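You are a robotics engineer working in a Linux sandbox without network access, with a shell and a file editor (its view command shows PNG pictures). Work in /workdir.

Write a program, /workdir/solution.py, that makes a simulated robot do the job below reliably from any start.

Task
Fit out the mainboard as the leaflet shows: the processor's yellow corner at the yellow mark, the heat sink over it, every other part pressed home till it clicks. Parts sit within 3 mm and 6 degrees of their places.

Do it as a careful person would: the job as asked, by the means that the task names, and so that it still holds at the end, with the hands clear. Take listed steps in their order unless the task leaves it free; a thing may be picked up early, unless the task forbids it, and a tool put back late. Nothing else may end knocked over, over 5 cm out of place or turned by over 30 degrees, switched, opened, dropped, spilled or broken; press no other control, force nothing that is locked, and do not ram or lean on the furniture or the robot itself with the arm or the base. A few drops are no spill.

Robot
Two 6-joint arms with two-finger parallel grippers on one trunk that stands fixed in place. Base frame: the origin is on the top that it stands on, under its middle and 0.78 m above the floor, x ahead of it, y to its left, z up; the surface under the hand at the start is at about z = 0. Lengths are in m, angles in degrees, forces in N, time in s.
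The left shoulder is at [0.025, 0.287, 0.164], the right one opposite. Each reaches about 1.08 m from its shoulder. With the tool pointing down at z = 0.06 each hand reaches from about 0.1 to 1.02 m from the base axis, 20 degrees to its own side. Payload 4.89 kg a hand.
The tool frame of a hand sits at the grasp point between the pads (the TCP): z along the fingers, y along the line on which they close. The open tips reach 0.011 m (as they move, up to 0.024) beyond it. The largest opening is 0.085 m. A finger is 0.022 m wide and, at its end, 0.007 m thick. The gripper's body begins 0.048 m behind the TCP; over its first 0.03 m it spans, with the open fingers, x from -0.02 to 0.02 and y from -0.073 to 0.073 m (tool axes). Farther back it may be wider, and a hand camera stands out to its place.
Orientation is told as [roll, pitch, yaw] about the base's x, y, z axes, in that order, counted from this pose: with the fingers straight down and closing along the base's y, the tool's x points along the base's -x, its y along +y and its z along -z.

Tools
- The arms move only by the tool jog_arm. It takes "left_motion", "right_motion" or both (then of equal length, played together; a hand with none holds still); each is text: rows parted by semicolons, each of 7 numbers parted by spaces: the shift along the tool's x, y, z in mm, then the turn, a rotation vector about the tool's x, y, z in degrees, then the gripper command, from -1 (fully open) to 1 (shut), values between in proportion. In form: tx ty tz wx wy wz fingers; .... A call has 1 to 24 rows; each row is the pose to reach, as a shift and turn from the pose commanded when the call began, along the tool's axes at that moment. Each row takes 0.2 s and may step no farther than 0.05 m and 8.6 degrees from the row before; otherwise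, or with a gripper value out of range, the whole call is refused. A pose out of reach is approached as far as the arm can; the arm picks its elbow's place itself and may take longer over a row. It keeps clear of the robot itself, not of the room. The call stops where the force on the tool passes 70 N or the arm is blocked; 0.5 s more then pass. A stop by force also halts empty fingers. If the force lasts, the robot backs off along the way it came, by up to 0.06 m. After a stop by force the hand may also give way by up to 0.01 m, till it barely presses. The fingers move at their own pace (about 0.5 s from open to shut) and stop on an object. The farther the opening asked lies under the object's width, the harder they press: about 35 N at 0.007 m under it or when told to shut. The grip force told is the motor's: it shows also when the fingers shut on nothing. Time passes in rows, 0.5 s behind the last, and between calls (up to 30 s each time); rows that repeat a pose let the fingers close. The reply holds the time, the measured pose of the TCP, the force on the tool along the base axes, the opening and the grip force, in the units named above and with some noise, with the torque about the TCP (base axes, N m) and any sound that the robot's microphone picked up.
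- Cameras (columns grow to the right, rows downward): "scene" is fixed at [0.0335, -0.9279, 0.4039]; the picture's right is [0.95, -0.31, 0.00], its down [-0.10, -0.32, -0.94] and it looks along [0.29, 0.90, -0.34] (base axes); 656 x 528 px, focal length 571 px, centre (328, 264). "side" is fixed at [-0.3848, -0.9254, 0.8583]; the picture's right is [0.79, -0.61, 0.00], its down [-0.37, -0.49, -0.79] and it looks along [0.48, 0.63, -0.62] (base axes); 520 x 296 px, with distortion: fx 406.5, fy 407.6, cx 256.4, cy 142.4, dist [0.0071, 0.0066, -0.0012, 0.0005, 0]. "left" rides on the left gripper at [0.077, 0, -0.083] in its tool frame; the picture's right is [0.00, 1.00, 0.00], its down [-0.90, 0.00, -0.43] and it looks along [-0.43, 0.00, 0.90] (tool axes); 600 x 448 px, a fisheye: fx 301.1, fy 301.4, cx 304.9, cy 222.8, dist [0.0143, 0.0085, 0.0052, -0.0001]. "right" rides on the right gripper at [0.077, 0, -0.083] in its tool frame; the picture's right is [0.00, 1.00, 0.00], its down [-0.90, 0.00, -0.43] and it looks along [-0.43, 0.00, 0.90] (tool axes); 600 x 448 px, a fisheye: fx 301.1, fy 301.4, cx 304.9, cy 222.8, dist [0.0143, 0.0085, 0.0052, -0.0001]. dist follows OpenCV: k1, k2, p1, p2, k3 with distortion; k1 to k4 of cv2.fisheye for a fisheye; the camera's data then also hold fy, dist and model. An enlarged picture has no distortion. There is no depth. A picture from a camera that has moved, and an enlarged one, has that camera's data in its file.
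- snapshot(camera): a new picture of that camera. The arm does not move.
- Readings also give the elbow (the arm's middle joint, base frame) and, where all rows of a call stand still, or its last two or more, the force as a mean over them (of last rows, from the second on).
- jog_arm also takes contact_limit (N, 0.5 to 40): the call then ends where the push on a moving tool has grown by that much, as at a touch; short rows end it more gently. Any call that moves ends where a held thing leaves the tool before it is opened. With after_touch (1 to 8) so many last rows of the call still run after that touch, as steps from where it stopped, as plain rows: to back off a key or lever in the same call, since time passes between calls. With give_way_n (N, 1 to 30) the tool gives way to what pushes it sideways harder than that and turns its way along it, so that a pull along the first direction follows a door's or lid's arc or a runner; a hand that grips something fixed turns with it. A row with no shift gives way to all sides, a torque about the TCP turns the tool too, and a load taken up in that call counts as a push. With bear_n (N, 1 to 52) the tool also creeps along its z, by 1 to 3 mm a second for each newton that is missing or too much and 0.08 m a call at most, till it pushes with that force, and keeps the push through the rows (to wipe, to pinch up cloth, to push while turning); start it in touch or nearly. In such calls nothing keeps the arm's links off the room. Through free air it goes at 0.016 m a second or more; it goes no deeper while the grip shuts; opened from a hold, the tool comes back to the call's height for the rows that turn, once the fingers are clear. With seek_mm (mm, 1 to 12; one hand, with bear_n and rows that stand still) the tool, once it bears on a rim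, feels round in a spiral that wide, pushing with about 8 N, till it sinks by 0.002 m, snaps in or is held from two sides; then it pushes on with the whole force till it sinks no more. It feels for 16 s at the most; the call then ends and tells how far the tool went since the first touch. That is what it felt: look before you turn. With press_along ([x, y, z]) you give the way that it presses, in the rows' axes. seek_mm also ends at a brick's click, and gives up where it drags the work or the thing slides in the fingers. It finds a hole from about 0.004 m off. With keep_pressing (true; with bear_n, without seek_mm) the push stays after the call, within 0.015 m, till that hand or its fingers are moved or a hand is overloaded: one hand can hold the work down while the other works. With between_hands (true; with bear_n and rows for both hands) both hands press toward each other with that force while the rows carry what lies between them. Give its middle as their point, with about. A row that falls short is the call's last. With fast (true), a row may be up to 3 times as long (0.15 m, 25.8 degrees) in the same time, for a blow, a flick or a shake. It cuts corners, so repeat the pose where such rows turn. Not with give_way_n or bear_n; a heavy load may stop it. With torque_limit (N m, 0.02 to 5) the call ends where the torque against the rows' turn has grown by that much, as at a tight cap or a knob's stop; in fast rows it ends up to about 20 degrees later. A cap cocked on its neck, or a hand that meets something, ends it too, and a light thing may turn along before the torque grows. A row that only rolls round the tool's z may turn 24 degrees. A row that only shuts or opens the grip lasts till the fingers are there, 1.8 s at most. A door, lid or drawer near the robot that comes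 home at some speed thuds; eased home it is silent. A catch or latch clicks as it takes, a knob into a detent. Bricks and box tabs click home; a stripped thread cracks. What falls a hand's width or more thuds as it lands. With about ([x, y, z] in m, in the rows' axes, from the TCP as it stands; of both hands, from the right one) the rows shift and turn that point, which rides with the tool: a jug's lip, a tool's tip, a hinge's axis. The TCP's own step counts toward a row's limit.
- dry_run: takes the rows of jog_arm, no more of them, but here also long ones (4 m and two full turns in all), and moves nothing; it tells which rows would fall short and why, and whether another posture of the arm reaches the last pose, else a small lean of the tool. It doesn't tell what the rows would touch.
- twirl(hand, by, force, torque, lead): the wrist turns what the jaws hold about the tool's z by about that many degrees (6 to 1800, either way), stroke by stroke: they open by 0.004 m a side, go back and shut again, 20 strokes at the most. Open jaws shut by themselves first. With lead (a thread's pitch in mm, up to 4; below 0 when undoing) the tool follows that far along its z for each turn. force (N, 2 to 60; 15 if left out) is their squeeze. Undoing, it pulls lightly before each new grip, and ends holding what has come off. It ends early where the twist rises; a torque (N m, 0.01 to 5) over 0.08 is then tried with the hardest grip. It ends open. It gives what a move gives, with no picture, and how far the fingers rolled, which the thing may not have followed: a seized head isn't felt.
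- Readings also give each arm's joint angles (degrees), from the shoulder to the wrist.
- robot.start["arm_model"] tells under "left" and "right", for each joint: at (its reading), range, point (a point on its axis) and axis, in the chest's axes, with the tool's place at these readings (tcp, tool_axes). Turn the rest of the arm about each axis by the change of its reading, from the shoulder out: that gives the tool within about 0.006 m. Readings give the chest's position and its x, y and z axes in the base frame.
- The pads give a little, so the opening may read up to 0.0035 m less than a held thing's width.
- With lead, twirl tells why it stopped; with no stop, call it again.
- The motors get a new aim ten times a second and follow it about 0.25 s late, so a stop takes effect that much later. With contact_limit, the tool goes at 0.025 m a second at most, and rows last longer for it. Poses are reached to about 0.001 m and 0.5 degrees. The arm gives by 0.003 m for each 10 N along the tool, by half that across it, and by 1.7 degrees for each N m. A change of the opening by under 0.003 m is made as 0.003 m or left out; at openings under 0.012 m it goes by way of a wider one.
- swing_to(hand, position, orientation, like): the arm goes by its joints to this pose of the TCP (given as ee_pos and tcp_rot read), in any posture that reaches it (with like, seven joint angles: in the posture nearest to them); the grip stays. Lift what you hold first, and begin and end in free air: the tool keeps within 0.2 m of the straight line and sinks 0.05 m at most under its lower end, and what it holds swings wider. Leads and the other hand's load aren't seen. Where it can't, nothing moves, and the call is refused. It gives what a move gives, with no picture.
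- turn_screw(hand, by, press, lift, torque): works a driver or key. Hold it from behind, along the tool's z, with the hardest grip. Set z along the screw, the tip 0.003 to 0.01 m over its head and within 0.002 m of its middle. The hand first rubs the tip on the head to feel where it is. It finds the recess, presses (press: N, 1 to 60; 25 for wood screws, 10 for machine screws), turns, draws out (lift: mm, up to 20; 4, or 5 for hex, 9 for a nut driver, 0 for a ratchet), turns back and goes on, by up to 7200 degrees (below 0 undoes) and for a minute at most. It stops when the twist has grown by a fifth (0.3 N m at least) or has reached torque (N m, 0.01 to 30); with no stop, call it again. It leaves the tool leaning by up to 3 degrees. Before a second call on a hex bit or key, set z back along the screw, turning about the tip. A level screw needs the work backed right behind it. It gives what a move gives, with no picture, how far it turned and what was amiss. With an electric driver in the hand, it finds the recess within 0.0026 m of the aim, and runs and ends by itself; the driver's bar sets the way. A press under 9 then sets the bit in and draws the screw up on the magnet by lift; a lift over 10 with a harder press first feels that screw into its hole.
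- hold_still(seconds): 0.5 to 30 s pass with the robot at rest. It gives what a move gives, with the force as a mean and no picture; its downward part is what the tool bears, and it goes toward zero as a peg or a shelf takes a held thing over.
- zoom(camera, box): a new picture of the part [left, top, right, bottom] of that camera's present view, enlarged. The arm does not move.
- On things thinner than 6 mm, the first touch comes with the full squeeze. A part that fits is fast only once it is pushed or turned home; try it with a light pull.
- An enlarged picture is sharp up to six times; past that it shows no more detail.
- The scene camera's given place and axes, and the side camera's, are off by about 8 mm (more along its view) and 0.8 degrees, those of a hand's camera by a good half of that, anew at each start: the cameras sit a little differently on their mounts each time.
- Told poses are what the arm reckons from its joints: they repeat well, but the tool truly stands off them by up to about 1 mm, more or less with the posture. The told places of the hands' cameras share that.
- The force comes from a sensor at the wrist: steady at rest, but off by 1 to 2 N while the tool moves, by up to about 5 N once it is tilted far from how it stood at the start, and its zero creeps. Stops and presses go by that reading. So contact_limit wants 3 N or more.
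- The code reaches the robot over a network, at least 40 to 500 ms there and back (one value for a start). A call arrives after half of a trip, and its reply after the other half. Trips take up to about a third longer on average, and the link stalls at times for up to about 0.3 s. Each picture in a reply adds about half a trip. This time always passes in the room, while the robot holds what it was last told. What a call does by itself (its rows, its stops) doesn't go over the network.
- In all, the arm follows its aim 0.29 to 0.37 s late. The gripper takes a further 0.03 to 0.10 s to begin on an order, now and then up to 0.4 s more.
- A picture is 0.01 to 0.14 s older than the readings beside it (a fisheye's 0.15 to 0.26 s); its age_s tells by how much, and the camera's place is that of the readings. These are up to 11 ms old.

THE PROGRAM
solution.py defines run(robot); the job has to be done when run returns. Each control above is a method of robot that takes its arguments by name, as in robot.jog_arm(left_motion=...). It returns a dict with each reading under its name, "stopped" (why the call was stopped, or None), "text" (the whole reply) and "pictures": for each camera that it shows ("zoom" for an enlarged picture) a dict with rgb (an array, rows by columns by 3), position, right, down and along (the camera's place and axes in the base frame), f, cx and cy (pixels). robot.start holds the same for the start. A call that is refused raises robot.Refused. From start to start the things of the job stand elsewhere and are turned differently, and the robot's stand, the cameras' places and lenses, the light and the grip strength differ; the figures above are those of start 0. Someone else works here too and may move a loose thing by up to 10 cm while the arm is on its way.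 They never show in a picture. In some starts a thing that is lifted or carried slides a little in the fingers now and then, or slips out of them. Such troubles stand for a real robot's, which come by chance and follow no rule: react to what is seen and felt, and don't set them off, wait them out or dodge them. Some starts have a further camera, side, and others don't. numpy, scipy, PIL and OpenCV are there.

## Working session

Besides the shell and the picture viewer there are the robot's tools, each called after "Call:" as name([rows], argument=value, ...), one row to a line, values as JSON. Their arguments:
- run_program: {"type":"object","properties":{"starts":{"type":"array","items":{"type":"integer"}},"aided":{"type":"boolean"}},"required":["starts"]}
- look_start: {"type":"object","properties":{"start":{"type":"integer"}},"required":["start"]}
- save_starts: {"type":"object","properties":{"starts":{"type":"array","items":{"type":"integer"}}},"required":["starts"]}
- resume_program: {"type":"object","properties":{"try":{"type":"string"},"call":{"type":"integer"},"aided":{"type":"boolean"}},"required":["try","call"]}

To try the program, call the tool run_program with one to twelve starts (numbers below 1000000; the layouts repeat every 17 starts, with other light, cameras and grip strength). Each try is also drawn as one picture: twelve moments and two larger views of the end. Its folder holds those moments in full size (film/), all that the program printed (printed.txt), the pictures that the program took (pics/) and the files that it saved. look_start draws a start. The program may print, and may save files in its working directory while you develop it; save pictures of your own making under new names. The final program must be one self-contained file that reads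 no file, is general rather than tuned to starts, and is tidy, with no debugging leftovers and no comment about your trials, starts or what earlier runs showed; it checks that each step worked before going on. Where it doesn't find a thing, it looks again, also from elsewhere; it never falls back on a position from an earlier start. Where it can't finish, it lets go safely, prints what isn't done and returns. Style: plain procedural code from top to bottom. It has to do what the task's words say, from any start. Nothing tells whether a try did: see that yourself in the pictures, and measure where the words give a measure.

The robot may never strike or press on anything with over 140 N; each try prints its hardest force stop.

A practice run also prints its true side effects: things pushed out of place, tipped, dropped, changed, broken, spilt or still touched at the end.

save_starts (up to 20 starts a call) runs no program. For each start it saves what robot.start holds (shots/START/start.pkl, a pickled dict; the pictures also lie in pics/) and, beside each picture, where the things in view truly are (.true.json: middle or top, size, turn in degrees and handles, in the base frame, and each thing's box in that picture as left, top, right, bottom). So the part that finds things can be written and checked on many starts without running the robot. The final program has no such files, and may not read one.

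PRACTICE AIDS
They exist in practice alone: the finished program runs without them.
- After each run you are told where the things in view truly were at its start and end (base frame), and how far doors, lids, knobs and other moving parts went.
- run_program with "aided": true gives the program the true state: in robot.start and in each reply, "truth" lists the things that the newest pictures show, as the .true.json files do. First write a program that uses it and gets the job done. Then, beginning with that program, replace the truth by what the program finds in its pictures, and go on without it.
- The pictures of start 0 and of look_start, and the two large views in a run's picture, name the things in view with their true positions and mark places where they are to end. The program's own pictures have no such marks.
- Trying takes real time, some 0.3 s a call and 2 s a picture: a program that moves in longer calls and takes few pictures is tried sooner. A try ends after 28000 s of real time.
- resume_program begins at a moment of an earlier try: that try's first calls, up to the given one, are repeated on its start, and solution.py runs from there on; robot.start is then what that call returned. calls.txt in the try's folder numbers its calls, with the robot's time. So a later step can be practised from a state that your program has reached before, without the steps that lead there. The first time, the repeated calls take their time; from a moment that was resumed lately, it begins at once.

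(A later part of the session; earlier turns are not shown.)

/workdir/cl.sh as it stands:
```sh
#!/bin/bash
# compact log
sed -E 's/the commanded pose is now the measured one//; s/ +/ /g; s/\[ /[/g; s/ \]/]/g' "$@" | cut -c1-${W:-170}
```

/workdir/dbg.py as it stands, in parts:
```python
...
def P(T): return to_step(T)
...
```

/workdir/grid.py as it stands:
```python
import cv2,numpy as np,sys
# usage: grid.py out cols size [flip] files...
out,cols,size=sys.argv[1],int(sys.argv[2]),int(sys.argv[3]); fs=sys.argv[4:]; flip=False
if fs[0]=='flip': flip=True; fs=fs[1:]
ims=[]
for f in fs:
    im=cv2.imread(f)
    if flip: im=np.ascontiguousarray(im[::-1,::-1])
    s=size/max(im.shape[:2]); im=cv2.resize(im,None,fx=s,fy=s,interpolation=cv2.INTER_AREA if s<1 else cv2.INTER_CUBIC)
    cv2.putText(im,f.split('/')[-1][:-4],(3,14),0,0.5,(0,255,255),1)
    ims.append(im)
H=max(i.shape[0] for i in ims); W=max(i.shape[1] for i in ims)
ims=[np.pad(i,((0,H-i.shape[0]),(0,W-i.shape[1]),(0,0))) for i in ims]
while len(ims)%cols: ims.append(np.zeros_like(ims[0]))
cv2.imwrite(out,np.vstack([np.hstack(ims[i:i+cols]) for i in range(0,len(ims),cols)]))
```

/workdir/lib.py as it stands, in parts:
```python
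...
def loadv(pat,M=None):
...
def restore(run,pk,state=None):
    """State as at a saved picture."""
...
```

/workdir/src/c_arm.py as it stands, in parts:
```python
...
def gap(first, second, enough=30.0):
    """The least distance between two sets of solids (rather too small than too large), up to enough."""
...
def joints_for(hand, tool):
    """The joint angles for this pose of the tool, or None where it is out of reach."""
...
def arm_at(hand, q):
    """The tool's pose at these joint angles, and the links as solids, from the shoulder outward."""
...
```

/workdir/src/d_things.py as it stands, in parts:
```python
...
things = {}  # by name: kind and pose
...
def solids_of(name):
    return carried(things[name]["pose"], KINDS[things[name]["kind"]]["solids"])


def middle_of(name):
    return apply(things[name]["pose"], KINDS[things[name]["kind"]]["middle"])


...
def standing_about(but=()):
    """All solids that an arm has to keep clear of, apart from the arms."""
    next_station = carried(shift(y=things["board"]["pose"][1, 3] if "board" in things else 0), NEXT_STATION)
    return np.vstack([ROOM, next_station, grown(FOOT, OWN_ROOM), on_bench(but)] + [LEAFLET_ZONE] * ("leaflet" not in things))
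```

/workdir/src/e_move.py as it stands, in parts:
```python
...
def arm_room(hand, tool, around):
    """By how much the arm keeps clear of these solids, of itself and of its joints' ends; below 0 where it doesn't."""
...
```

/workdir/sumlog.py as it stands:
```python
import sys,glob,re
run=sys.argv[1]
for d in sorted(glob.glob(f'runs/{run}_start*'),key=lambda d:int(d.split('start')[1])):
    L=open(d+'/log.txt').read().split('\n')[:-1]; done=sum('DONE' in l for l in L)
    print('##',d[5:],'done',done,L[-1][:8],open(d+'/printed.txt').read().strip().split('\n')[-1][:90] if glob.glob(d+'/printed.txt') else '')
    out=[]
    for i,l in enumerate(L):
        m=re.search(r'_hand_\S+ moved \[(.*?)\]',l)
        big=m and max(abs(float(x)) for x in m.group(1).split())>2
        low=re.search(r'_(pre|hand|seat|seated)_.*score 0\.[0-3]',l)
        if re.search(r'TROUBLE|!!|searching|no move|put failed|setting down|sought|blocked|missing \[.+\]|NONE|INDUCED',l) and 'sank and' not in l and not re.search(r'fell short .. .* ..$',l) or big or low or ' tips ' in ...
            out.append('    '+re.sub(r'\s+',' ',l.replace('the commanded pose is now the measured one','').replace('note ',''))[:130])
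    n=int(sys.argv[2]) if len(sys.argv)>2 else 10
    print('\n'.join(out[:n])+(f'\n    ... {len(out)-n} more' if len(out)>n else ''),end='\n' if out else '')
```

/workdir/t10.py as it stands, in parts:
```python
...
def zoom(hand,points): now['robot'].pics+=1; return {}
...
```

```bash
cd /workdir && python3 sumlog.py 031 30 | cut -c1-150
```

```text
## 031_start34 done 18 [1872] n All parts are fitted.
    [854] 111_seat_tray moved [-0.2 -0.4 -0. -0. -0. 0. ] score 0.37
    [966] 126_seat_tray moved [ 0. -0.3 -0. -0. 0. 0. ] score 0.36
    [1041] TROUBLE push pin 3 no way there
    [1149] TROUBLE push pin 3 no way there
    [1180] TROUBLE push pin 3 no way there
    [1218] TROUBLE push pin 3 no way there
    [1247] TROUBLE push pin 3 no way there
    [1275] TROUBLE push pin 3 no way there
    [1288] no move push pin 3
    [1313] TROUBLE push pin 3 no way there
    [1513] 177_seat_board moved [-0.2 -0.5 0.1 -0. -0. -0. ] score 0.27
    [1554] tips [260.3 72.2 92.3] F [0.8 0.5 0.3] w 24.9 
    [1592] TROUBLE blue card missed
    [1619] !! jog left stopped in row 8 (left hand): the held thing left the tool; ['heard: thud, thud'] [418. 190. 190.] []
    [1619] put failed stopped in row 8 (left hand): the held thing left the tool; 
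    [1619] TROUBLE blue card stopped in row 8 (left hand): the held thing left the tool; 
    [1619] searching blue card 0
    [1666] 192_pre_bluecard moved [-0.2 0.6 0.1 -0.1 -0. -0. ] score 0.38
    [1837] 204_hand_bluecard moved [-1.6 0.3 -3.3 0.3 0.2 -0.5] score 0.52
    [1860] tips [300.2 47.1 95.3] F [ 0.3 -0.1 0.3] w 24.9 
## 031_start35 done 18 [1823] n All parts are fitted.
    [710] 081_hand_stick1 moved [-0.3 0.1 -3.6 -0. 0.3 -0.1] score 0.55 TRUE- [-0.2 0. -0.8] tilt 0 before TRUE- [-0.5 0.1 -4.4] tilt 
    [796] 092_seat_rack moved [-0.7 0.1 0. -0. 0. 0. ] score 0.39
    [840] 099_seat_rack moved [-0.1 0.2 -0. 0. 0. -0. ] score 0.39
    [1238] !! jog left stopped in row 23 (left hand): the held thing left the tool; ['heard: thud'] [ 418. -230. 100.] []
    [1238] put failed stopped in row 23 (left hand): the held thing left the tool; 
    [1238] TROUBLE push pin 3 stopped in row 23 (left hand): the held thing left the tool; 
    [1238] searching push pin 3 0
    [1627] 187_seat_board moved [-0.7 0.2 0. -0. 0. -0.1] score 0.27
    [1667] tips [259.8 71.9 90.1] F [0.3 0.6 0.5] w 25.3 
    [1703] TROUBLE blue card no way there
    [1735] 195_hand_bluecard moved [-0.3 -0.1 -0.6 0.2 0.4 -0.2] score 0.35
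    [1810] tips [299.9 46.6 93.7] F [1. 1.8 0.2] w 24.9 
## 031_start36 done 5 [1056] n Not done: coin cell, memory stick, memory stick, memory stick, memory stick, round heat si
    [740] 073_seated_coincell moved [ 0.2 -0.3 -4.1 0.1 -0.1 -0.1] score 0.35 TRUE- [ 7.3 -4. 2.3] tilt 14
    [767] 074_seated_coincell moved [-0.1 0.1 -0.2 -0. 0.3 -0. ] score 0.33 TRUE- [ 6.4 -4.1 2.5] tilt 13
    [794] 075_seated_coincell moved [ 0. -1. -1.4 -0.2 0.1 0.2] score 0.36 TRUE- [ 7.4 -3. 4. ] tilt 14
    [820] TROUBLE coin cell missed
    [827] no move coin cell
    [864] no move coin cell
    [917] blocked [271.9 -55.8 60.8] F [-1.4 1.9 2.3] w 24.0 touch 
    [918] TROUBLE coin cell something in the way
    [940] blocked [272.3 -55.7 60.8] F [-1.1 2. 2. ] w 24.3 touch 
    [942] TROUBLE coin cell something in the way
    [960] TROUBLE coin cell not where it was
    [984] blocked [271.7 -54.1 60.5] F [-1.3 2.1 2.8] w 24.0 touch 
    [986] TROUBLE coin cell something in the way
    [1023] blocked [271.9 -54.6 60.2] F [-0.2 -0.1 0.4] w 24.0 touch 
    [1024] TROUBLE coin cell something in the way
    [1048] blocked [270.9 -49.2 44.4] F [-1.8 -1. 0.7] w 24.9 touch 
    [1050] TROUBLE coin cell something in the way
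    [1056] no move coin cell
## 031_start38 done 18 [1392] n All parts are fitted.
    [445] 054_seat_tray moved [ 0. 0.3 0.2 0. -0. -0. ] score 0.36
    [746] 095_pre_round moved [ 0. -0. -0. 0. -0. 0.] score 0.12 TRUE- [-10. -28.4 0.5] tilt 0
    [746] TROUBLE round heat sink not where it was
    [838] 109_seat_tray moved [ 0.4 -0. -0. 0. -0. 0. ] score 0.37
    [1139] 150_seat_tray moved [ 0. -0.1 0. 0. 0. -0. ] score 0.39
    [1301] tips [260. 71.7 90. ] F [-0.5 -0.7 0.1] w 25.1 
    [1361] 176_hand_bluecard moved [-0. 0.7 -0.8 0.9 -0.1 -0.4] score 0.35
    [1380] tips [299.6 47.2 94.9] F [-0.2 0. 0.1] w 24.3 
## 031_start39 done 18 [1989] n All parts are fitted.
    [197] !! jog left stopped in row 4 (left hand): the held thing left the tool; [] [ 274. -312. 62.] []
    [197] TROUBLE processor slipped out
    [197] searching processor 0
    [232] no move processor
    [310] searching processor 0
    [399] no move processor
    [475] !! jog left stopped in row 8 (left hand): the held thing left the tool; [] [ 364. -154. 69.] []
    [475] put failed stopped in row 8 (left hand): the held thing left the tool; 
    [475] TROUBLE processor stopped in row 8 (left hand): the held thing left the tool; 
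    [475] searching processor 0
    [996] !! jog left stopped in row 7 (left hand): the held thing left the tool; [] [292. -14. 140.] []
    [996] put failed stopped in row 7 (left hand): the held thing left the tool; 
    [996] TROUBLE memory stick 2 stopped in row 7 (left hand): the held thing left the tool; 
    [996] searching memory stick 2 0
    [1089] setting down rack [240.59 110.43 8.2 ]
    [1092] 137_seat_rack moved [ 0.4 0.1 0. 0. 0. -0. ] score 0.34
    [1156] !! jog left stopped in row 4 (left hand): the held thing left the tool; [] [245. 138. 80.] []
    [1156] TROUBLE memory stick 3 slipped out
    [1156] searching memory stick 3 0
    [1167] searching memory stick 3 1
    [1206] !! jog left stopped in row 4 (left hand): the held thing left the tool; [] [244. 137. 79.] []
    [1206] TROUBLE memory stick 3 slipped out
    [1241] searching memory stick 3 0
    [1256] searching memory stick 3 1
    [1646] 221_hand_pin4 moved [ 0.2 0.3 -0. 0.1 -0. -0. ] score 0.32 TRUE- [ 1.4 0.9 -0.5] tilt 0 before TRUE- [ 1.6 1.2 -0.5] tilt 0
    [1768] !! jog left stopped in row 5 (left hand): the held thing left the tool; [] [602. 216. 64.] []
    [1768] put failed stopped in row 5 (left hand): the held thing left the tool; 
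    [1768] TROUBLE yellow card stopped in row 5 (left hand): the held thing left the tool; 
    [1768] searching yellow card 0
    [1783] searching yellow card 1
    ... 4 more
## 031_start40 done 17 [2606] T Not done: blue card
    [1250] !! jog right stopped in row 17 (right hand): the held thing left the tool; [] [ 260. -253. 100.] []
    [1250] put failed stopped in row 17 (right hand): the held thing left the tool; 
    [1250] TROUBLE push pin 2 stopped in row 17 (right hand): the held thing left the tool; 
    [1250] searching push pin 2 0
    [1303] TROUBLE push pin 2 missed
    [1348] !! jog right stopped in row 12 (right hand): the held thing left the tool; [] [ 274. -318. 100.] []
    [1348] put failed stopped in row 12 (right hand): the held thing left the tool; 
    [1348] TROUBLE push pin 3 stopped in row 12 (right hand): the held thing left the tool; 
    [1348] searching push pin 3 0
    [1538] searching push pin 2 0
    [1556] searching push pin 2 1
    [1818] !! jog right stopped in row 17 (right hand): the held thing left the tool; [] [ 405. -391. 100.] []
    [1818] put failed stopped in row 17 (right hand): the held thing left the tool; 
    [1818] TROUBLE push pin 4 stopped in row 17 (right hand): the held thing left the tool; 
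    [1818] searching push pin 4 0
    [1868] 190_hand_pin4 moved [ 1. 0.3 -0.2 0.3 -1.1 -0. ] score 0.35 TRUE- [ 0.6 0.3 -1. ] tilt 0 before TRUE- [ 1.6 0.7 -1.1] tilt 
    [2065] tips [210. 21.7 89.8] F [-2. 0.4 -1.6] w 24.9 
    [2112] 214_hand_bluecard moved [ 0.1 -0.5 -2.8 0. -0. 0.2] score 0.33
    [2175] 219_hand_bluecard moved [ 0.2 0. -0.2 0.1 0. 0.1] score 0.17
    [2194] 220_seated_bluecard moved [ 1.3 -0.3 -1.3 0.1 -0.5 0.2] score 0.27
    [2202] searching blue card 0
    [2264] 229_pre_bluecard moved [-0.3 0. -0.1 0. -0.1 -0.5] score 0.32
    [2264] TROUBLE blue card not where it was
    [2282] 231_pre_bluecard moved [ 0.2 0.3 0. -0.1 0. 0.1] score 0.24
    [2292] TROUBLE blue card missed
    [2308] 233_pre_bluecard moved [ 0. -0.1 0. -0. 0. 0.5] score 0.32
    [2318] TROUBLE blue card missed
    [2341] TROUBLE blue card missed
    [2362] 237_pre_bluecard moved [ 0.1 -0.4 -0. 0.1 0.1 0.2] score 0.29
    [2372] TROUBLE blue card missed
    ... 15 more
## 031_start42 done 14 [1447] n Not done: push pin, fan, yellow card, blue card
    [492] !! jog right stopped in row 7 (right hand): the held thing left the tool; [] [ 343. -420. 100.] []
    [492] put failed stopped in row 7 (right hand): the held thing left the tool; 
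    [492] TROUBLE chipset heat sink stopped in row 7 (right hand): the held thing left the tool; 
    [492] searching chipset heat sink 0
    [1003] 120_hand_pin1 moved [ 0.1 -0.2 -0.1 -0.3 -0.2 0. ] score 0.31 TRUE- [ 0.6 -0.7 -0.8] tilt 1 before TRUE- [ 0.7 -0.9 -0.9] t
    [1226] 143_pre_pin3 moved [0. 0. 0. 0. 0. 0.] score 0.08 TRUE- [-10.4 -23.3 -0. ] tilt 90
    [1226] TROUBLE push pin 3 not where it was
    [1247] searching push pin 3 0
    [1356] !! jog right stopped in row 15 (right hand): the held thing left the tool; ['heard: thud'] [ 369. -323. 101.] []
    [1356] put failed stopped in row 15 (right hand): the held thing left the tool; 
    [1356] TROUBLE push pin 4 stopped in row 15 (right hand): the held thing left the tool; 
    [1356] searching push pin 4 0
    [1376] no move push pin 4
    [1402] no move push pin 4
    [1428] no move push pin 4
## 031_start43 done 18 [1827] n All parts are fitted.
    [192] !! jog right stopped in row 11 (right hand): the held thing left the tool; [] [394. -0. 59.] []
    [192] put failed stopped in row 11 (right hand): the held thing left the tool; 
    [192] TROUBLE processor stopped in row 11 (right hand): the held thing left the tool; 
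    [192] searching processor 0
    [334] !! jog right stopped in row 4 (right hand): the held thing left the tool; [] [163. -35. 95.] []
    [334] put failed stopped in row 4 (right hand): the held thing left the tool; 
    [334] TROUBLE regulator heat sink 1 stopped in row 4 (right hand): the held thing left the tool; 
    [334] searching regulator heat sink 1 0
    [362] no move regulator heat sink 1
    [408] no move regulator heat sink 1
    [627] 081_seat_tray moved [ 0.3 0.6 -0.3 -0. -0. -0. ] score 0.32
    [864] 117_seat_rack moved [-0.1 -0. -0. -0. -0. 0. ] score 0.34
    [1061] TROUBLE push pin 2 no way there
    [1192] !! jog left stopped in row 6 (left hand): the arm was blocked (forearm on something outside); [] [ 363. -225. 49.] []
    [1192] touch [ 362.8 -224.6 49.4] F [ 1.3 -0.9 -1.6] w 13.7 stopped in row 6 (left hand): the arm was blocked (forearm on somethin
    [1194] press [ 363.4 -225.2 52.2] F [ 1.7 -1.1 -0.8] w 13.7 stopped in row 4 (left hand): the arm was blocked (forearm on somethin
    [1194] light [ 363.4 -225.2 52.2] F [ 1.7 -1.1 -0.8] w 13.7 stopped in row 4 (left hand): the arm was blocked (forearm on somethin
    [1195] press [ 363.9 -225.8 55.1] F [ 1.7 -0.9 -1.2] w 13.7 stopped in row 4 (left hand): the arm was blocked (forearm on somethin
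    [1195] sought [ 363.9 -225.8 55.1] F [ 1.7 -0.9 -1.2] w 13.7 stopped in row 4 (left hand): the arm was blocked (forearm on somethi
    [1195] TEXT: left joints allow a turn about the tool's z of: [10.0, -330.0] | the left forearm leant on something, up to 106 N | h
    [1196] put failed doesn't go in
    [1226] !! jog left stopped in row 6 (left hand): the arm was blocked (forearm on something outside); [] [ 363. -224. 59.] []
    [1226] touch [ 362.8 -224.4 58.9] F [ 1.7 -0.7 -1.4] w 13.7 stopped in row 6 (left hand): the arm was blocked (forearm on somethin
    [1229] press [ 362.9 -224.3 61.3] F [ 1.9 -1.3 -1.7] w 13.7 stopped in row 5 (left hand): the arm was blocked (forearm on somethin
    [1229] light [ 362.9 -224.3 61.3] F [ 1.9 -1.3 -1.7] w 13.7 stopped in row 5 (left hand): the arm was blocked (forearm on somethin
    [1232] press [ 363.6 -224.6 62.9] F [ 2. -1.1 -2. ] w 13.7 stopped in row 5 (left hand): the arm was blocked (forearm on something
    [1232] sought [ 363.6 -224.6 62.9] F [ 2. -1.1 -2. ] w 13.7 stopped in row 5 (left hand): the arm was blocked (forearm on somethin
    [1232] TEXT: left joints allow a turn about the tool's z of: [10.0, -330.0] | the left forearm leant on something, up to 78 N | ha
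    [1233] put failed doesn't go in
    [1233] setting down tray [ 380.9 -233.31 17.01]
    ... 26 more
```

```bash
cd /workdir && sed -n '/^\[10[3-9][0-9]\]/,/^\[14[0-9][0-9]\]/p' runs/031_start43/log.txt | W=230 ./cl.sh | head -90; ls runs/031_start43 | grep -v -E 'pkl|jpg' | head -30; cat runs/031_start43/printed.txt | tail
```

```text
[1030] touch [432.5 37.3 65.2] F [0.3 1.8 0.] w 13.2 touch [0.4 0.3 5.8 0.1 -0. -0.]
[1032] press [432.8 37.6 64.1] F [-2.5 -0.6 9.5] w 13.2 
[1032] light [432.8 37.6 64.1] F [-2.5 -0.6 9.5] w 13.2 [0.8 0.4 4.7 0.1 -0. -0.]
[1033] press [432.5 37.4 56.1] F [-3.4 0.3 25.7] w 13.2 heard: snap 
[1033] pressed [432.5 37.4 56.1] F [-3.4 0.3 25.7] w 13.2 heard: snap [0.8 0.3 -3.2 0.1 -0.6 0.1]
[1035] open [432.5 37.4 55.7] F [0. 0.9 0.4] w 17.6 
[1036] note mending right [1.36 -1.42 11.77 -0.1 0.4 0.]
[1043] 142_seated_pin1 moved [-0.4 -0.6 2.3 -0.9 0.6 -0.1] score 0.68 TRUE- [-0.1 1.4 0.3] tilt 0
[1043] note offset [0.1 -0.02 -0.99 -0.58 0.07 -0.]
[1043] note DONE push pin
[1049] 143_close_pin2 2 [0.98, 0.98, 0.94] at [123.1 -258.9 7.] up [0.83 -0.56 -0.] x [-0. 0. -1.] TRUE- [-0.1 -0.1 -0.] tilt 90
[1049] == PLAN push pin 2 left (1, 60, 0) cost 2.50 to tray [100. 4. 17. 0. 0. 150.] cpu 236
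[1061] disagrees left [351. 656. 415.] -> [136. -268. 29.] 44 hort: row 24 (row 24: the arm would meet the robot's body; short by 0.024 m and 2.0 degrees; no clear posture reaches the last pose from here; it does with the tool tur
[1061] note TROUBLE push pin 2 no way there
[1070] 144_close_pin3 2 [0.99, 0.98, 0.93] at [185. -4.6 7.] up [-0.71 0.7 -0.] x [0. -0. -1.] TRUE- [-0. 0.6 -0.] tilt 90
[1070] == PLAN push pin 3 left (1, -60, 1) cost 2.50 to tray [100. 4. 17. -0. -0. -135.] cpu 239
[1075] 145_pre_pin3 moved [-0.3 0.3 -0.2 -0.1 -0.1 0.3] score 0.64 TRUE- [0.2 0.4 0.2] tilt 90
[1079] down [173. 7.3 27.2] F [0.5 -0.4 -0.3] w 28.0 
[1080] shut [173. 7.3 27.2] F [0. -0.5 -0.2] w 13.2 
[1082] lifted [172.9 7.5 52.4] F [0.1 -0.8 -1.2] w 13.2 
[1087] 147_seat_tray moved [-0.2 0.1 -0. 0. 0. -0.] score 0.43
[1087] note slid [-0. -0. -0. -0. 0.1 -0.] 0.74 857
[1087] 148_hand_pin3 moved [0.1 0.1 -0.1 0. -0.1 -0.] score 0.60 TRUE- [0.3 -0.4 -0.6] tilt 0 before TRUE- [0.4 -0.2 -0.7] tilt 0
[1092] touch [394.1 -218.1 42.4] F [3.2 -4.6 -0.4] w 13.2 touch [-0.2 -0.1 1.1 -0. -0. -0.2]
[1093] press [394.4 -218.2 42.1] F [0.6 -3.1 9.6] w 13.2 
[1093] light [394.4 -218.2 42.1] F [0.6 -3.1 9.6] w 13.2 [-0.1 0.2 1. -0. -0.5 -0.2]
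[1095] open [394.5 -218.2 42.1] F [2.8 -4.6 -1.1] w 23.2 
[1114] 149_close_pin3 2 [1.31, 1.3, 1.3] at [380. -233.6 24.7] up [-0. 0. 1.] x [0.99 -0.14 0.] TRUE- [-0. 0.6 0.3] tilt 0
[1114] == PLAN push pin 3 right (1, 0, 1) cost 1.88 to round heat sink [-40. -40. 3. -0. -0. -120.] cpu 243
[1116] 150_pre_pin3 moved [-0. 0.2 -0.1 -0. 0. 0.] score 0.63 TRUE- [-0. 0.5 0.4] tilt 0
[1120] down [379.4 -233.4 50.6] F [0.2 1.2 0.1] w 28.0 
[1121] shut [379.4 -233.4 50.6] F [-0.1 0.9 0.3] w 13.7 
[1123] lifted [378.9 -233.7 75.7] F [-0.3 1. -0.1] w 13.7 
[1123] note load 0.1
[1128] 152_seat_round moved [-0.5 0.3 -0.1 -0. 0. -0.] score 0.74 TRUE- [0.4 0.3 -0.2] tilt 0
[1128] note slid [0. -0. -0. -0. -0.1 0.] 0.48 1727
[1128] 153_hand_pin3 moved [0.1 0. 0. -0.2 -0. -0.] score 0.67 TRUE- [-0.3 -0.1 0.8] tilt 0 before TRUE- [-0.2 -0.1 0.8] tilt 0
[1134] touch [354.4 -41.8 64.] F [1. 1.8 -1.] w 13.7 touch [-0.2 -0.1 5.6 -0.2 -0. -0.2]
[1135] press [354.4 -42. 62.8] F [0.2 0.6 10.1] w 13.7 
[1135] light [354.4 -42. 62.8] F [0.2 0.6 10.1] w 13.7 [-0.1 0. 4.4 -0.1 0.1 -0.2]
[1137] press [354.5 -41.5 55.1] F [-3. 2.1 25.2] w 13.2 heard: snap 
[1137] pressed [354.5 -41.5 55.1] F [-3. 2.1 25.2] w 13.2 heard: snap [-0.8 -0.1 -3.2 -0.1 0.5 -0.3]
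[1138] open [354.5 -41.5 55.] F [-0.2 1.2 0.] w 23.5 
[1140] note mending right [2.19 -0.05 10.37 0.1 0.4 -0.4]
[1145] 154_seated_pin3 moved [0.3 -0.1 2.4 -0.9 0.2 0.1] score 0.70 TRUE- [-0.3 0.8 0.5] tilt 0
[1145] note offset [0.6 0.56 -0.83 -0.45 0.02 -0.]
[1145] note DONE push pin
[1153] 155_close_pin2 2 [0.97, 0.97, 0.95] at [123. -258.2 7.] up [0.83 -0.56 -0.] x [-0. 0. -1.] TRUE- [0. -0.8 0.] tilt 90
[1153] == PLAN push pin 2 left (1, 60, 0) cost 2.50 to tray [100. 4. 17. 0. 0. 150.] cpu 249
[1177] 156_pre_pin2 moved [-0.2 -0.3 -0. 0. 0. 0.] score 0.65 TRUE- [0.3 -0.5 0.] tilt 90
[1181] down [136.6 -267.7 28.3] F [-0.3 -0.4 2.3] w 28.0 
[1182] shut [136.6 -267.7 28.2] F [-0.5 -0.4 2.1] w 13.7 
[1184] lifted [136.6 -267.9 53.] F [-0.5 -0.3 0.9] w 13.7 
[1188] 158_seat_tray moved [0.3 0.2 0. -0. -0. 0.] score 0.42
[1188] note slid [0. 0. 0.1 0. 0. 0.1] 0.66 937
[1188] 159_hand_pin2 moved [-0.4 0.2 -0.1 0.3 0.4 -0.] score 0.56 TRUE- [-0.3 0.2 0.1] tilt 0 before TRUE- [-0.7 0.4 -0.1] tilt 0
[1192] !! jog left stopped in row 6 (left hand): the arm was blocked (forearm on something outside); [] [363. -225. 49.] []
[1192] touch [362.8 -224.6 49.4] F [1.3 -0.9 -1.6] w 13.7 stopped in row 6 (left hand): the arm was blocked (forearm on something outside); [-1.5 0.9 8.4 0.5 0.6 0.1]
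[1194] press [363.4 -225.2 52.2] F [1.7 -1.1 -0.8] w 13.7 stopped in row 4 (left hand): the arm was blocked (forearm on something outside); 
[1194] light [363.4 -225.2 52.2] F [1.7 -1.1 -0.8] w 13.7 stopped in row 4 (left hand): the arm was blocked (forearm on something outside); [-2.6 1.2 11.4 0.8 1.1 0.1]
[1195] press [363.9 -225.8 55.1] F [1.7 -0.9 -1.2] w 13.7 stopped in row 4 (left hand): the arm was blocked (forearm on something outside); 
[1195] sought [363.9 -225.8 55.1] F [1.7 -0.9 -1.2] w 13.7 stopped in row 4 (left hand): the arm was blocked (forearm on something outside); [-3.5 1.7 14.5 1.2 1.7 0.2]
[1195] TEXT: left joints allow a turn about the tool's z of: [10.0, -330.0] | the left forearm leant on something, up to 106 N | hardest press of base, trunk or arm so far: 36 N | stops so far: 3 | stopped in row 4 (left hand): th
[1196] note put failed doesn't go in
[1197] 160_seat_tray moved [0.3 -0.3 0.1 -0. -0. 0.] score 0.42
[1220] note slid [0.2 0.1 -0.3 -0.4 0.2 -0.2] 0.6 937
[1220] 161_hand_pin2 moved [-0.3 -0.2 0.4 -0.5 -0.1 -0.3] score 0.61 TRUE- [-0.3 1. -0.6] tilt 1 before TRUE- [-0.5 0.8 -0.2] tilt 1
[1226] !! jog left stopped in row 6 (left hand): the arm was blocked (forearm on something outside); [] [363. -224. 59.] []
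[1226] touch [362.8 -224.4 58.9] F [1.7 -0.7 -1.4] w 13.7 stopped in row 6 (left hand): the arm was blocked (forearm on something outside); [-0.7 0.6 17.9 0.3 0.2 -0.2]
[1229] press [362.9 -224.3 61.3] F [1.9 -1.3 -1.7] w 13.7 stopped in row 5 (left hand): the arm was blocked (forearm on something outside); 
[1229] light [362.9 -224.3 61.3] F [1.9 -1.3 -1.7] w 13.7 stopped in row 5 (left hand): the arm was blocked (forearm on something outside); [-1. 0.6 20.5 0.7 0.8 -0.1]
[1232] press [363.6 -224.6 62.9] F [2. -1.1 -2.] w 13.7 stopped in row 5 (left hand): the arm was blocked (forearm on something outside); 
[1232] sought [363.6 -224.6 62.9] F [2. -1.1 -2.] w 13.7 stopped in row 5 (left hand): the arm was blocked (forearm on something outside); [-1.9 0.7 22.3 1. 1.2 -0.2]
[1232] TEXT: left joints allow a turn about the tool's z of: [10.0, -330.0] | the left forearm leant on something, up to 78 N | hardest press of base, trunk or arm so far: 37 N | stops so far: 6 | stopped in row 5 (left hand): the
[1233] note put failed doesn't go in
[1233] note setting down tray [380.9 -233.31 17.01]
[1239] 162_seat_tray moved [0.3 -0.3 0.1 -0. -0. 0.1] score 0.45
[1239] note slid [0.4 -0.1 0.5 0.1 0.1 -0.1] 0.63 937
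[1239] 163_hand_pin2 moved [0.2 -0. -0. 0. 0. 0.1] score 0.60 TRUE- [-1.1 0.9 -0.1] tilt 1 before TRUE- [-0.9 0.8 -0.1] tilt 1
[1244] !! jog left stopped in row 6 (left hand): the arm was blocked (forearm on something outside); [] [363. -225. 61.] []
[1244] touch [362.9 -224.7 61.4] F [1.8 -1. -1.4] w 13.7 stopped in row 6 (left hand): the arm was blocked (forearm on something outside); [-0.9 0.7 20.5 0.5 0.6 -0.2]
[1246] press [363.3 -225.4 64.4] F [2.1 -1. -1.6] w 13.7 stopped in row 5 (left hand): the arm was blocked (forearm on something outside); 
[1246] light [363.3 -225.4 64.4] F [2.1 -1. -1.6] w 13.7 stopped in row 5 (left hand): the arm was blocked (forearm on something outside); [-1.8 1.3 23.7 0.9 1.2 -0.2]
[1249] press [363.5 -225.8 66.2] F [1.8 -0.9 -1.7] w 13.7 stopped in row 5 (left hand): the arm was blocked (forearm on something outside); 
[1249] sought [363.5 -225.8 66.2] F [1.8 -0.9 -1.7] w 13.7 stopped in row 5 (left hand): the arm was blocked (forearm on something outside); [-2.4 1.7 25.7 1.2 1.6 -0.2]
[1249] TEXT: left joints allow a turn about the tool's z of: [10.0, -330.0] | the left forearm leant on something, up to 78 N | hardest press of base, trunk or arm so far: 53 N | stops so far: 9 | stopped in row 5 (left hand): the
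[1251] note setting down tray [380.9 -233.31 17.01]
[1261] 164_seat_tray moved [-0.7 0.2 0. 0. 0. -0.1] score 0.38
[1281] note slid [-0.1 0.1 0.5 -0.1 -0.3 0.2] 0.64 937
[1281] 165_hand_pin2 moved [-0.3 -0.1 -0.4 0.2 -0.4 -0.3] score 0.65 TRUE- [0.4 -0.2 0.6] tilt 1 before TRUE- [0.1 -0.3 0.2] tilt 1
calls.txt
film
film.png
log.txt
pics
printed.txt
solution.py
state00.pk
state01.pk
state02.pk
state03.pk
state04.pk
state05.pk
state06.pk
state07.pk
state08.pk
state09.pk
state10.pk
state11.pk
state12.pk
state13.pk
state14.pk
state15.pk
state16.pk
state17.pk
state18.pk
All parts are fitted.
```

```bash
cd /workdir && sed -n '/^\[1281\] 165/,/DONE/p' runs/031_start43/log.txt | W=200 ./cl.sh | grep -v -E 'press |light' | head -40; grep -n -E '\b(1192|1226)\.' runs/031_start43/calls.txt | cut -c1-200; ls runs/031_start43/film; cat lib.py | head -80; cat t20.py
```

```text
[1281] 165_hand_pin2 moved [-0.3 -0.1 -0.4 0.2 -0.4 -0.3] score 0.65 TRUE- [0.4 -0.2 0.6] tilt 1 before TRUE- [0.1 -0.3 0.2] tilt 1
[1286] touch [394.7 -218. 41.2] F [2.4 -4.5 -0.1] w 13.7 touch [-0.4 -0. -0.2 0. 0.1 0.1]
[1287] open [394.7 -218. 41.1] F [3. -4.4 -1.3] w 24.1 
[1289] note TROUBLE push pin 2 doesn't go in
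[1301] 166_close_pin2 2 [1.16, 1.14, 1.14] at [380.7 -233.4 24.8] up [-0. 0. 1.] x [0.99 0.15 0.] TRUE- [0.3 0.4 0.2] tilt 0
[1301] == PLAN push pin 2 right (1, 0, 0) cost 2.16 to round heat sink [40. -40. 3. 0. 0. -45.] cpu 260
[1304] 167_pre_pin2 moved [-0. -0.1 -0.1 -0. 0. 0.] score 0.63 TRUE- [0.3 0.5 0.2] tilt 0
[1308] down [373.1 -233. 52.8] F [-0.4 1.7 0.6] w 28.3 
[1309] shut [373.1 -233. 52.8] F [0. 1.7 0.8] w 13.2 
[1311] lifted [372.9 -232.9 77.8] F [-0.1 1.5 -0.7] w 13.2 
[1311] note load 1.3
[1315] 169_seat_round moved [0.3 -0.4 0.1 -0. -0. 0.] score 0.74 TRUE- [0. 0.7 -0.3] tilt 0
[1315] note slid [0. -0. -0.1 0. -0. 0.] 0.44 1774
[1315] 170_hand_pin2 moved [-0.2 0.1 -0.3 0.1 0.3 -0.1] score 0.65 TRUE- [-0. 0.5 0.2] tilt 0 before TRUE- [-0.3 0.6 -0.1] tilt 0
[1321] touch [429.8 -36. 66.] F [0.3 1.3 -2.6] w 13.2 touch [-0.4 0.3 5.2 0. 0.3 0.2]
[1324] pressed [430. -36.2 57.6] F [-3. 0. 26.9] w 13.2 heard: snap [0.4 0.4 -3.1 0.2 -0.5 -0.1]
[1326] open [430. -36.2 57.6] F [-0.3 1. 0.3] w 17.9 
[1328] note mending right [0.59 -2.32 10.97 0.3 0.6 0.]
[1334] 171_seated_pin2 moved [-0.7 0.7 3.3 0. 0.4 -0.] score 0.61 TRUE- [0.2 0.9 -0.7] tilt 0
[1334] note offset [-0.2 0.71 0.21 -0.15 -0.08 0.]
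[1334] note DONE push pin
886:886 1192.5 s jog_arm
00_0s.png
01_49s.png
02_86s.png
03_173s.png
04_285s.png
05_444s.png
06_611s.png
07_840s.png
08_1033s.png
09_1278s.png
10_1496s.png
11_1831s.png
import glob,os,sys,json
for f in sorted(glob.glob('/workdir/src/*.py')): exec(compile(open(f).read(),f,'exec'))
exec(open('/workdir/dbg.py').read())
def DEBUG(*a):
    if VERB: print(*a)
VERB=True
def loadv(pat,M=None):
    vs=[]
    for f in sorted(glob.glob(pat)):
        v=pickle.load(open(f,'rb')); v['file']=f
        if 'jpg' in v: v['rgb']=np.ascontiguousarray(cv2.imdecode(v.pop('jpg'),1)[:,:,::-1])
        v['told']=v['tool']@CAMERA
        if M is not None: v['pose']=v['tool']@M[v['hand']]
        vs.append(v)
    return vs
def sheet(ims,cols,out='/workdir/v/t.png',size=None):
    if size: ims=[cv2.resize(i,None,fx=size/max(i.shape),fy=size/max(i.shape),interpolation=cv2.INTER_AREA) for i in ims]
    H=max(i.shape[0] for i in ims); W=max(i.shape[1] for i in ims)
    ims=[np.pad(i,((0,H-i.shape[0]+2),(0,W-i.shape[1]+2),(0,0))) for i in ims]
    while len(ims)%cols: ims.append(np.zeros_like(ims[0]))
    cv2.imwrite(out,np.vstack([np.hstack(ims[i:i+cols]) for i in range(0,len(ims),cols)]))
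def fit_params(gen,par,views,reaches=(2,1.5,1,.7,.5,.4),spacing=0.7,pervw=0.0):
    """gen(**par)-> list of pieces in the base frame"""
    names=list(par); x=np.array([par[k] for k in names],float); x0=x.copy(); I=np.eye(4)
    for reach in reaches:
        sh=make_shape(gen(**dict(zip(names,x))),spacing); seen=[]
        for k,v in enumerate(views):
            ch=visible_edges(sh,I,v)
            if len(ch)>3: seen.append((ch,*match_edges(sh,I,v,ch,reach),np.tile(v['pose'][:3,3],(len(ch),1))))
        ch,N,cl,E=(np.concatenate(c) for c in zip(*seen))
        def res(x):
            V=np.vstack(gen(**dict(zip(names,x)))); e=sh['ends'][ch]; P=V[e[:,0]]+sh['share'][ch]*(V[e[:,1]]-V[e[:,0]])
            return np.r_[np.sum(N*(P-E),1)*np.sqrt(cl),(x-x0)*0.03]
        x=least_squares(res,x,loss='cauchy',f_scale=0.25*reach,max_nfev=8,bounds=(x0-50,x0+50)).x
    r=res(x)[:len(ch)]
    print({k:round(float(v),2) for k,v in zip(names,x)},'score %.2f'%np.mean(cl*np.exp(-(r/.35)**2)))
    return make_shape(gen(**dict(zip(names,x))),1.0)
def placed(pieces,x,y,z=0,yaw=0,T=None):
    M=shift(x,y,z)@turn(EZ,yaw)@(np.eye(4) if T is None else T); return [apply(M,p) for p in pieces]
def load_survey(s,run="013"):
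    M=pickle.load(open(f'runs/{run}_start{s}/mount.pk','rb'))
    vs=loadv(f'runs/{run}_start{s}/sur_*.pkl',M)
    for v in vs: v['covers']=np.vstack([v['arms'],carried(v['tool'],finger_solids(v['opening'],v['opening']))])
    return vs
def mosaic(vs,low,high,z,pitch,how='median'):
    g=level_grid(low,high,z,pitch); out=[]
    for v in vs:
        px=project(v,g); ok=in_picture(v,px); ok&=sample(cmask(v),px/6)<.01
        im=sample(v['rgb'],px).astype('f4'); im[~ok]=np.nan; out.append(im)
    return np.nan_to_num(np.nanmedian(out,axis=0)).astype('u1')
def cmask(v):
    px=level_grid((0,0),(600,600),0,6)[...,:2].reshape(-1,2); eye=v['pose'][:3,3]; r=rays(v,px); r=r*(eye[2]/np.maximum(-r[:,2:],.2))
    return behind(v['covers'],eye+r,eye).reshape(100,100).astype('f4')
def truth(s):
    out=[]
    for f in glob.glob(f'/workdir/shots/{s%17}/pics/*.true.json'):
        for t in json.load(open(f))['things']:
            if not any(t['name']==u['name'] and np.linalg.norm(np.subtract(t['centre'],u['centre']))<.004 for u in out): out.append(t)
    return out
def whynot(name):
    T=things[name]['pose']; k=things[name]['kind']; turns=np.array(HANDLING[k]['turns'])
    if HANDLING[k]['turns'] is SPINS: turns=turn(EZ,heading(T[2,:3]))@turns
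    print(name,middle_of(name).round(0),'up',T[2,:3],'z',T[:3,2],'lowest %.1f'%apply(T,KINDS[k]['shape']['corners'])[:,2].min(),{n:round(float(g),1) for n in things if n!=name and (g:=gap(solids_of(name),solids_of(n),25))<25})
    for h in HANDS:
        ar=all_round(h,[name]); best=[]; known={}
        for g in HANDLING[k]['grasps']:
            if gap(carried(g["pose"], finger_solids(g["width"] + 2, g["width"] + 6)), KINDS[k]['solids'], 1) < 0.9: continue
            for n,t in enumerate(turns):
                if lean_costs((T@t)[None],g,62,0)[0]<9 and abs((T@t@g['pose'])[2,1])<.5:
                    tool=T@t@g['pose']; key=(n,g['way'])
                    if key not in known: known[key]=min(arm_room(h,p,ar) for p in (tool,tool@shift(z=-45)))
                    best.append((min(known[key]/3,gap(carried(tool,finger_solids(g['width'],g['width']+4)),ar,4)-.5),round(known[key]),g['way'],n))
        best.sort(key=lambda b:-b[0]); print('   ',h,[(round(float(b[0]),1),*b[1:]) for b in best[:3]],'ways ok',sorted({b[2][1] for b in best if b[0]>0}))
def restore(run,pk,state=None):
    """State as at a saved picture."""
    exec(open('/workdir/mock.py').read(),globals())
    d=f'/workdir/runs/{run}'; v=loadv(f'{d}/{pk}*.pkl')[0]
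    sts=[pickle.load(open(f,'rb')) for f in sorted(glob.glob(d+'/state*.pk'))]
    st=sts[state if state is not None else -1]
    things.clear(); things.update(v['things']); fitted.clear(); fitted.update(st['fitted']); mount.update(st['mount']); gains.update(st['gains'])
exec(open('lib.py').read())
def hover_tips(name,spots,costs):
    for n in np.argsort(costs)[:4]: print('  ',P(spots[n]).round(0),round(costs[n],1))
    return None,None
for run,pk,st,n in (('030_start10','105_close',7,'memory stick 2'),('030_start33','186_close',-1,'blue card'),('025_start16','127_close',9,'memory stick 2')):
    restore(run,pk,st); t=time.time(); print(n,middle_of(n)); nudge(n); print(time.time()-t)
```

```bash
cd /workdir && cat > t21.py <<'E'
exec(open('lib.py').read())
restore('031_start43','159_hand',12)
v=loadv('runs/031_start43/159_hand*.pkl')[0]
tool=v['tool'].copy(); print(P(tool)); 
tool[:3,3]=[362.8,-224.6,49.4]
q=joints_for('left',tool); print(q)
T,links=arm_at('left',q)
for l in links: print((l[:3]-l[9:12]*l[14]).round(0),(l[:3]+l[9:12]*l[14]).round(0),l[15], {n:round(float(g),1) for n in things if (g:=gap(l[None],solids_of(n),80))<80})
print(v['arms'][:7,:3].round(0))
print(P(things['leaflet']['pose']), P(things['board']['pose']))
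print(arm_room('left',tool,standing_about(['push pin 2'])))
E
python3 t21.py; python3 grid.py v/t.png 2 700 runs/031_start43/film/09_1278s.png runs/031_start43/film/11_1831s.png
```

```text
[ 361.7  -222.7    65.6   141.21  -34.14   81.57]
[  64.25   48.8   106.19  209.06  121.56 -159.34]
[ 60. 420. 164.] [-84. 350. 164.] 62.0 {}
[-64. 360. 164.] [ 75.  71. 445.] 52.0 {}
[199. 131. 445.] [ 55.  62. 445.] 62.0 {}
[199. 131. 445.] [271. -18.  89.] 45.0 {'board': 22.4, 'round heat sink': 50.4, 'memory stick 1': 30.0, 'memory stick 2': 41.9, 'memory stick 3': 52.6, 'memory stick 4': 70.7, 'chipset heat sink': 27.7, 'processor': 73.7, 'push pin 3': 32.1, 'coin cell': 23.8, 'beeper': 22.1}
[285. -12.  89.] [151. -76.  89.] 44.0 {'board': 23.4, 'round heat sink': 39.5, 'memory stick 1': 30.5, 'memory stick 2': 48.7, 'memory stick 3': 41.3, 'memory stick 4': 60.5, 'chipset heat sink': 23.8, 'processor': 68.9, 'push pin 3': 35.6, 'coin cell': 24.7, 'beeper': 22.1}
[144. -63.  69.] [ 176. -129.  170.] 44.0 {'board': 63.6, 'coin cell': 79.0}
[ 157. -119.  183.] [ 230. -157.  135.] 44.0 {'board': 78.7, 'chipset heat sink': 75.4}
[[  85. -496.  164.]
 [  84. -557.  376.]
 [  49. -508.  589.]
 [-151. -488.  656.]
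 [-308. -601.  723.]
 [-321. -684.  723.]
 [-380. -703.  701.]]
[587.84  30.16   0.66  -0.    -0.     5.89] [395.08  -0.49   0.13   0.01  -0.02   0.05]
10.09875413663923
```

View /workdir/v/t.png

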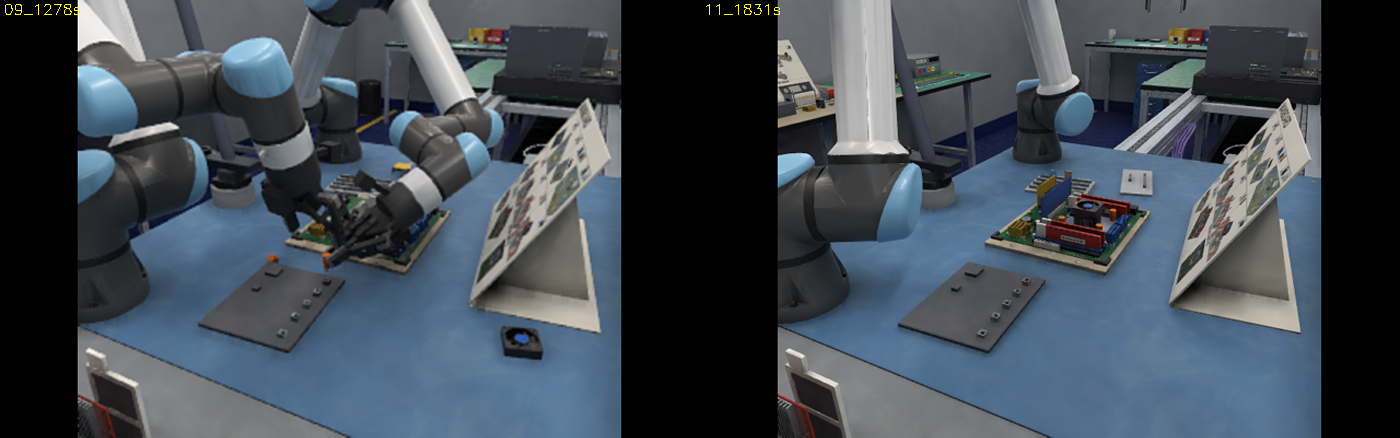

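```bash
cd /workdir && cat >> t21.py <<'E'
print(v['arms'][7:,:3].round(0))
for n in things: print(n, middle_of(n).round(0), things[n]['pose'][:3,2].round(1))
for k in ('160_seat','162_seat','164_seat'):
    w=loadv(f'runs/031_start43/{k}*.pkl')[0]; print(P(w['tool']), w['arms'][10:12,:3].round(0).tolist())
E
python3 t21.py | tail -36
```

```text
 [-380. -703.  701.]]
[587.84  30.16   0.66  -0.    -0.     5.89] [395.08  -0.49   0.13   0.01  -0.02   0.05]
10.09875413663923
[[ -12.  385.  164.]
 [   3.  221.  310.]
 [ 122.  106.  457.]
 [ 232.   62.  282.]
 [ 217.  -43.  106.]
 [ 159.  -95.  137.]
 [ 192. -137.  176.]]
board [360.   7.  16.] [-0. -0.  1.]
leaflet [683.  40. 142.] [-0.  0.  1.]
round heat sink [395.  -1.  39.] [-0. -0.  1.]
blue card [383. 400.   9.] [-0.3  1.   0. ]
yellow card [308. 384.   9.] [ 0.1 -1.   0. ]
tray [ 330. -308.    8.] [-0. -0.  1.]
rack [235. 211.   8.] [-0.  0.  1.]
holder [401. 331.   8.] [ 0. -0.  1.]
memory stick 1 [391. -66.  32.] [0. 0. 1.]
memory stick 2 [390. -88.  32.] [0. 0. 1.]
memory stick 3 [391.  66.  32.] [-0.  0.  1.]
memory stick 4 [391.  88.  33.] [-0.  0.  1.]
fan [ 699. -243.    8.] [0. 0. 1.]
chipset heat sink [280. -81.  23.] [-0. -0.  1.]
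regulator heat sink 1 [460. -27.  27.] [-0.  0.  1.]
regulator heat sink 2 [460.  25.  27.] [-0.  0.  1.]
processor [395.  -1.  18.] [-0. -0.  1.]
push pin 1 [435.  39.  32.] [0. 0. 1.]
push pin 2 [ 381. -232.   49.] [-0.  0.  1.]
push pin 3 [355. -41.  32.] [-0.  0.  1.]
push pin 4 [ 254. -202.   12.] [ 0.1 -1.   0.2]
coin cell [266. -27.  19.] [0. 0. 1.]
beeper [304. -47.  23.] [-0. -0.  1.]
[ 361.9  -223.3    65.8   141.19  -34.01   81.72] [[232.0, 62.0, 282.0], [217.0, -44.0, 107.0]]
[ 362.5  -224.2    65.4   141.33  -34.26   81.72] [[233.0, 61.0, 282.0], [218.0, -45.0, 107.0]]
[ 395.   -218.3    66.1    49.7  -112.04   28.97] [[413.0, 182.0, 347.0], [497.0, 54.0, 211.0]]
```

```bash
cd /workdir && grep TEXT runs/031_start43/log.txt | head -2; sed -n 880,890p runs/031_start43/calls.txt; cp solution.py bak/dev_solution.py; cat > solution.py <<'E'
import numpy as np, cv2
def run(robot):
    print(robot.start['text'])
    for cam in ('scene','side'):
        try:
            r=robot.snapshot(camera=cam); p=r['pictures'][cam]; cv2.imwrite(cam+'.png',p['rgb'][:,:,::-1])
            R=np.array([p['right'],p['down'],p['along']]); q=R@(np.array([.2,-.05,.08])-np.array(p['position'])); u=q[:2]/q[2]*p['f']+[p['cx'],p['cy']]
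            h=110 if cam=='scene' else 70
            r=robot.zoom(camera=cam,box=[float(u[0]-h),float(u[1]-h),float(u[0]+h),float(u[1]+h)]); cv2.imwrite(cam+'z.png',r['pictures']['zoom']['rgb'][:,:,::-1])
        except Exception as e: print(cam,e)
    r=robot.snapshot(camera='left'); cv2.imwrite('left.png',r['pictures']['left']['rgb'][:,:,::-1]); print(r['text'])
E
```

```text
[192]    TEXT: right joints allow a turn about the tool's z of: [220.0, -120.0] | stopped in row 11 (right hand): the held thing left the tool; the commanded pose is now the measured one
[334]    TEXT: right joints allow a turn about the tool's z of: [180.0, -160.0] | stopped in row 4 (right hand): the held thing left the tool; the commanded pose is now the measured one
880 1184.0 s jog_arm
881 1184.2 s dry_run
882 1188.2 s jog_arm
883 1188.2 s zoom
884 1188.4 s zoom
885 1190.7 s jog_arm
886 1192.5 s jog_arm
887 1193.8 s jog_arm
888 1195.1 s jog_arm
889 1196.4 s jog_arm
890 1196.5 s dry_run
```

Call:
resume_program(try="031_start43", call=886, aided=true)

```text
start 43: the program ran to its end; ended at 1193 s after 5 calls; force stops 0; side effects: mb board is still touched; mb pin3 is still touched; mb cell is still touched; picture: runs/032_start43/film.png
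truly, at the start (base frame, m): processor middle [0.28, -0.243, 0.017], turned -87.0 degrees; round heat sink middle [0.485, -0.233, 0.018], turned -1.0 degrees; chipset heat sink middle [0.297, -0.359, 0.017], turned 173.0 degrees; regulator heat sink middle [0.376, -0.148, 0.013], turned 177.0 degrees; regulator heat sink middle [0.38, -0.255, 0.02], turned 0.0 degrees; coin cell middle [0.284, -0.301, 0.017], turned -87.0 degrees; beeper middle [0.471, -0.347, 0.007], turned 146.0 degrees; red memory stick middle [0.231, 0.252, 0.026], turned -83.0 degrees; red memory stick middle [0.234, 0.226, 0.026], turned -83.0 degrees; red memory stick middle [0.237, 0.199, 0.026], turned -83.0 degrees; red memory stick middle [0.241, 0.172, 0.026], turned -83.0 degrees; push pin middle [0.577, -0.406, 0.007], turned 132.0 degrees; push pin middle [0.189, -0.116, 0.007], turned -61.0 degrees; push pin middle [0.254, -0.203, 0.01], turned 94.0 degrees; push pin middle [0.123, -0.259, 0.007], turned 146.0 degrees; processor fan middle [0.699, -0.243, 0.008], turned 107.0 degrees
truly, at the end (base frame, m): round heat sink middle [0.395, -0.001, 0.039], turned 90.0 degrees; chipset heat sink middle [0.28, -0.08, 0.023], turned -90.0 degrees; regulator heat sink middle [0.46, -0.026, 0.026], turned -90.0 degrees; regulator heat sink middle [0.46, 0.026, 0.026], turned 90.0 degrees; coin cell middle [0.266, -0.026, 0.019], turned -81.0 degrees; beeper middle [0.304, -0.046, 0.022], turned 126.0 degrees; red memory stick middle [0.39, -0.088, 0.032], turned -90.0 degrees; red memory stick middle [0.39, 0.065, 0.032], turned -90.0 degrees; red memory stick middle [0.39, 0.088, 0.032], turned -90.0 degrees; red memory stick middle [0.39, -0.066, 0.032], turned -90.0 degrees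; push pin middle [0.435, 0.04, 0.032], turned 51.0 degrees; push pin middle [0.355, -0.041, 0.032], turned 129.0 degrees; push pin middle [0.254, -0.203, 0.01], turned 87.0 degrees; push pin middle [0.381, -0.234, 0.035], turned 148.0 degrees; processor fan middle [0.699, -0.243, 0.008], turned 107.0 degrees; video adapter middle [0.383, 0.399, 0.013], turned -165.0 degrees
clock: 1192.5
left_ee_pos: [0.3626, -0.2244, 0.0495]
left_tcp_rot: [1.1, 60.8, 153.8]
left_wrist_force: [1.3, -0.9, -1.6]
left_wrist_torque: [-0.02, 0.01, 0.02]
left_width: 0.0137
left_gripper_force: 30.3
left_joint angles: [64.2, 49.2, 0.0, 106.1, 210.4, 121.5, -159.3]
left_elbow: [0.1943, 0.127, 0.442]
right_ee_pos: [-0.3799, -0.7032, 0.4802]
right_tcp_rot: [0.0, 0.1, 108.3]
right_wrist_force: [0.1, 1.5, -0.1]
right_wrist_torque: [-0.15, 0.01, -0.03]
right_width: 0.0851
right_gripper_force: 0.0
right_joint angles: [-162.1, 5.1, 0.0, 64.8, 69.8, 90.0, 89.7]
right_elbow: [0.0261, -0.438, 0.5869]
left joints allow a turn about the tool's z of: [10.0, -330.0]
the left forearm leant on something, up to 70 N
chest position: [-0.0, 0.0, 0.164]
chest axes: [[1.0, 0.0, 0.0004], [0.0, 1.0, 0.0], [-0.0004, 0.0, 1.0]]
hardest press of base, trunk or arm so far: 36 N
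stops so far: 1
stopped in row 6 (left hand): the arm was blocked (forearm on something outside); the commanded pose is now the measured one
taken
```

```bash
cd /workdir && cp bak/dev_solution.py solution.py; ls runs/032_start43; python3 grid.py v/t.png 2 600 runs/032_start43/scenez.png runs/032_start43/scene.png
```

```text
calls.txt
film
film.png
left.png
pics
printed.txt
scene.png
scenez.png
side.png
sidez.png
solution.py
```

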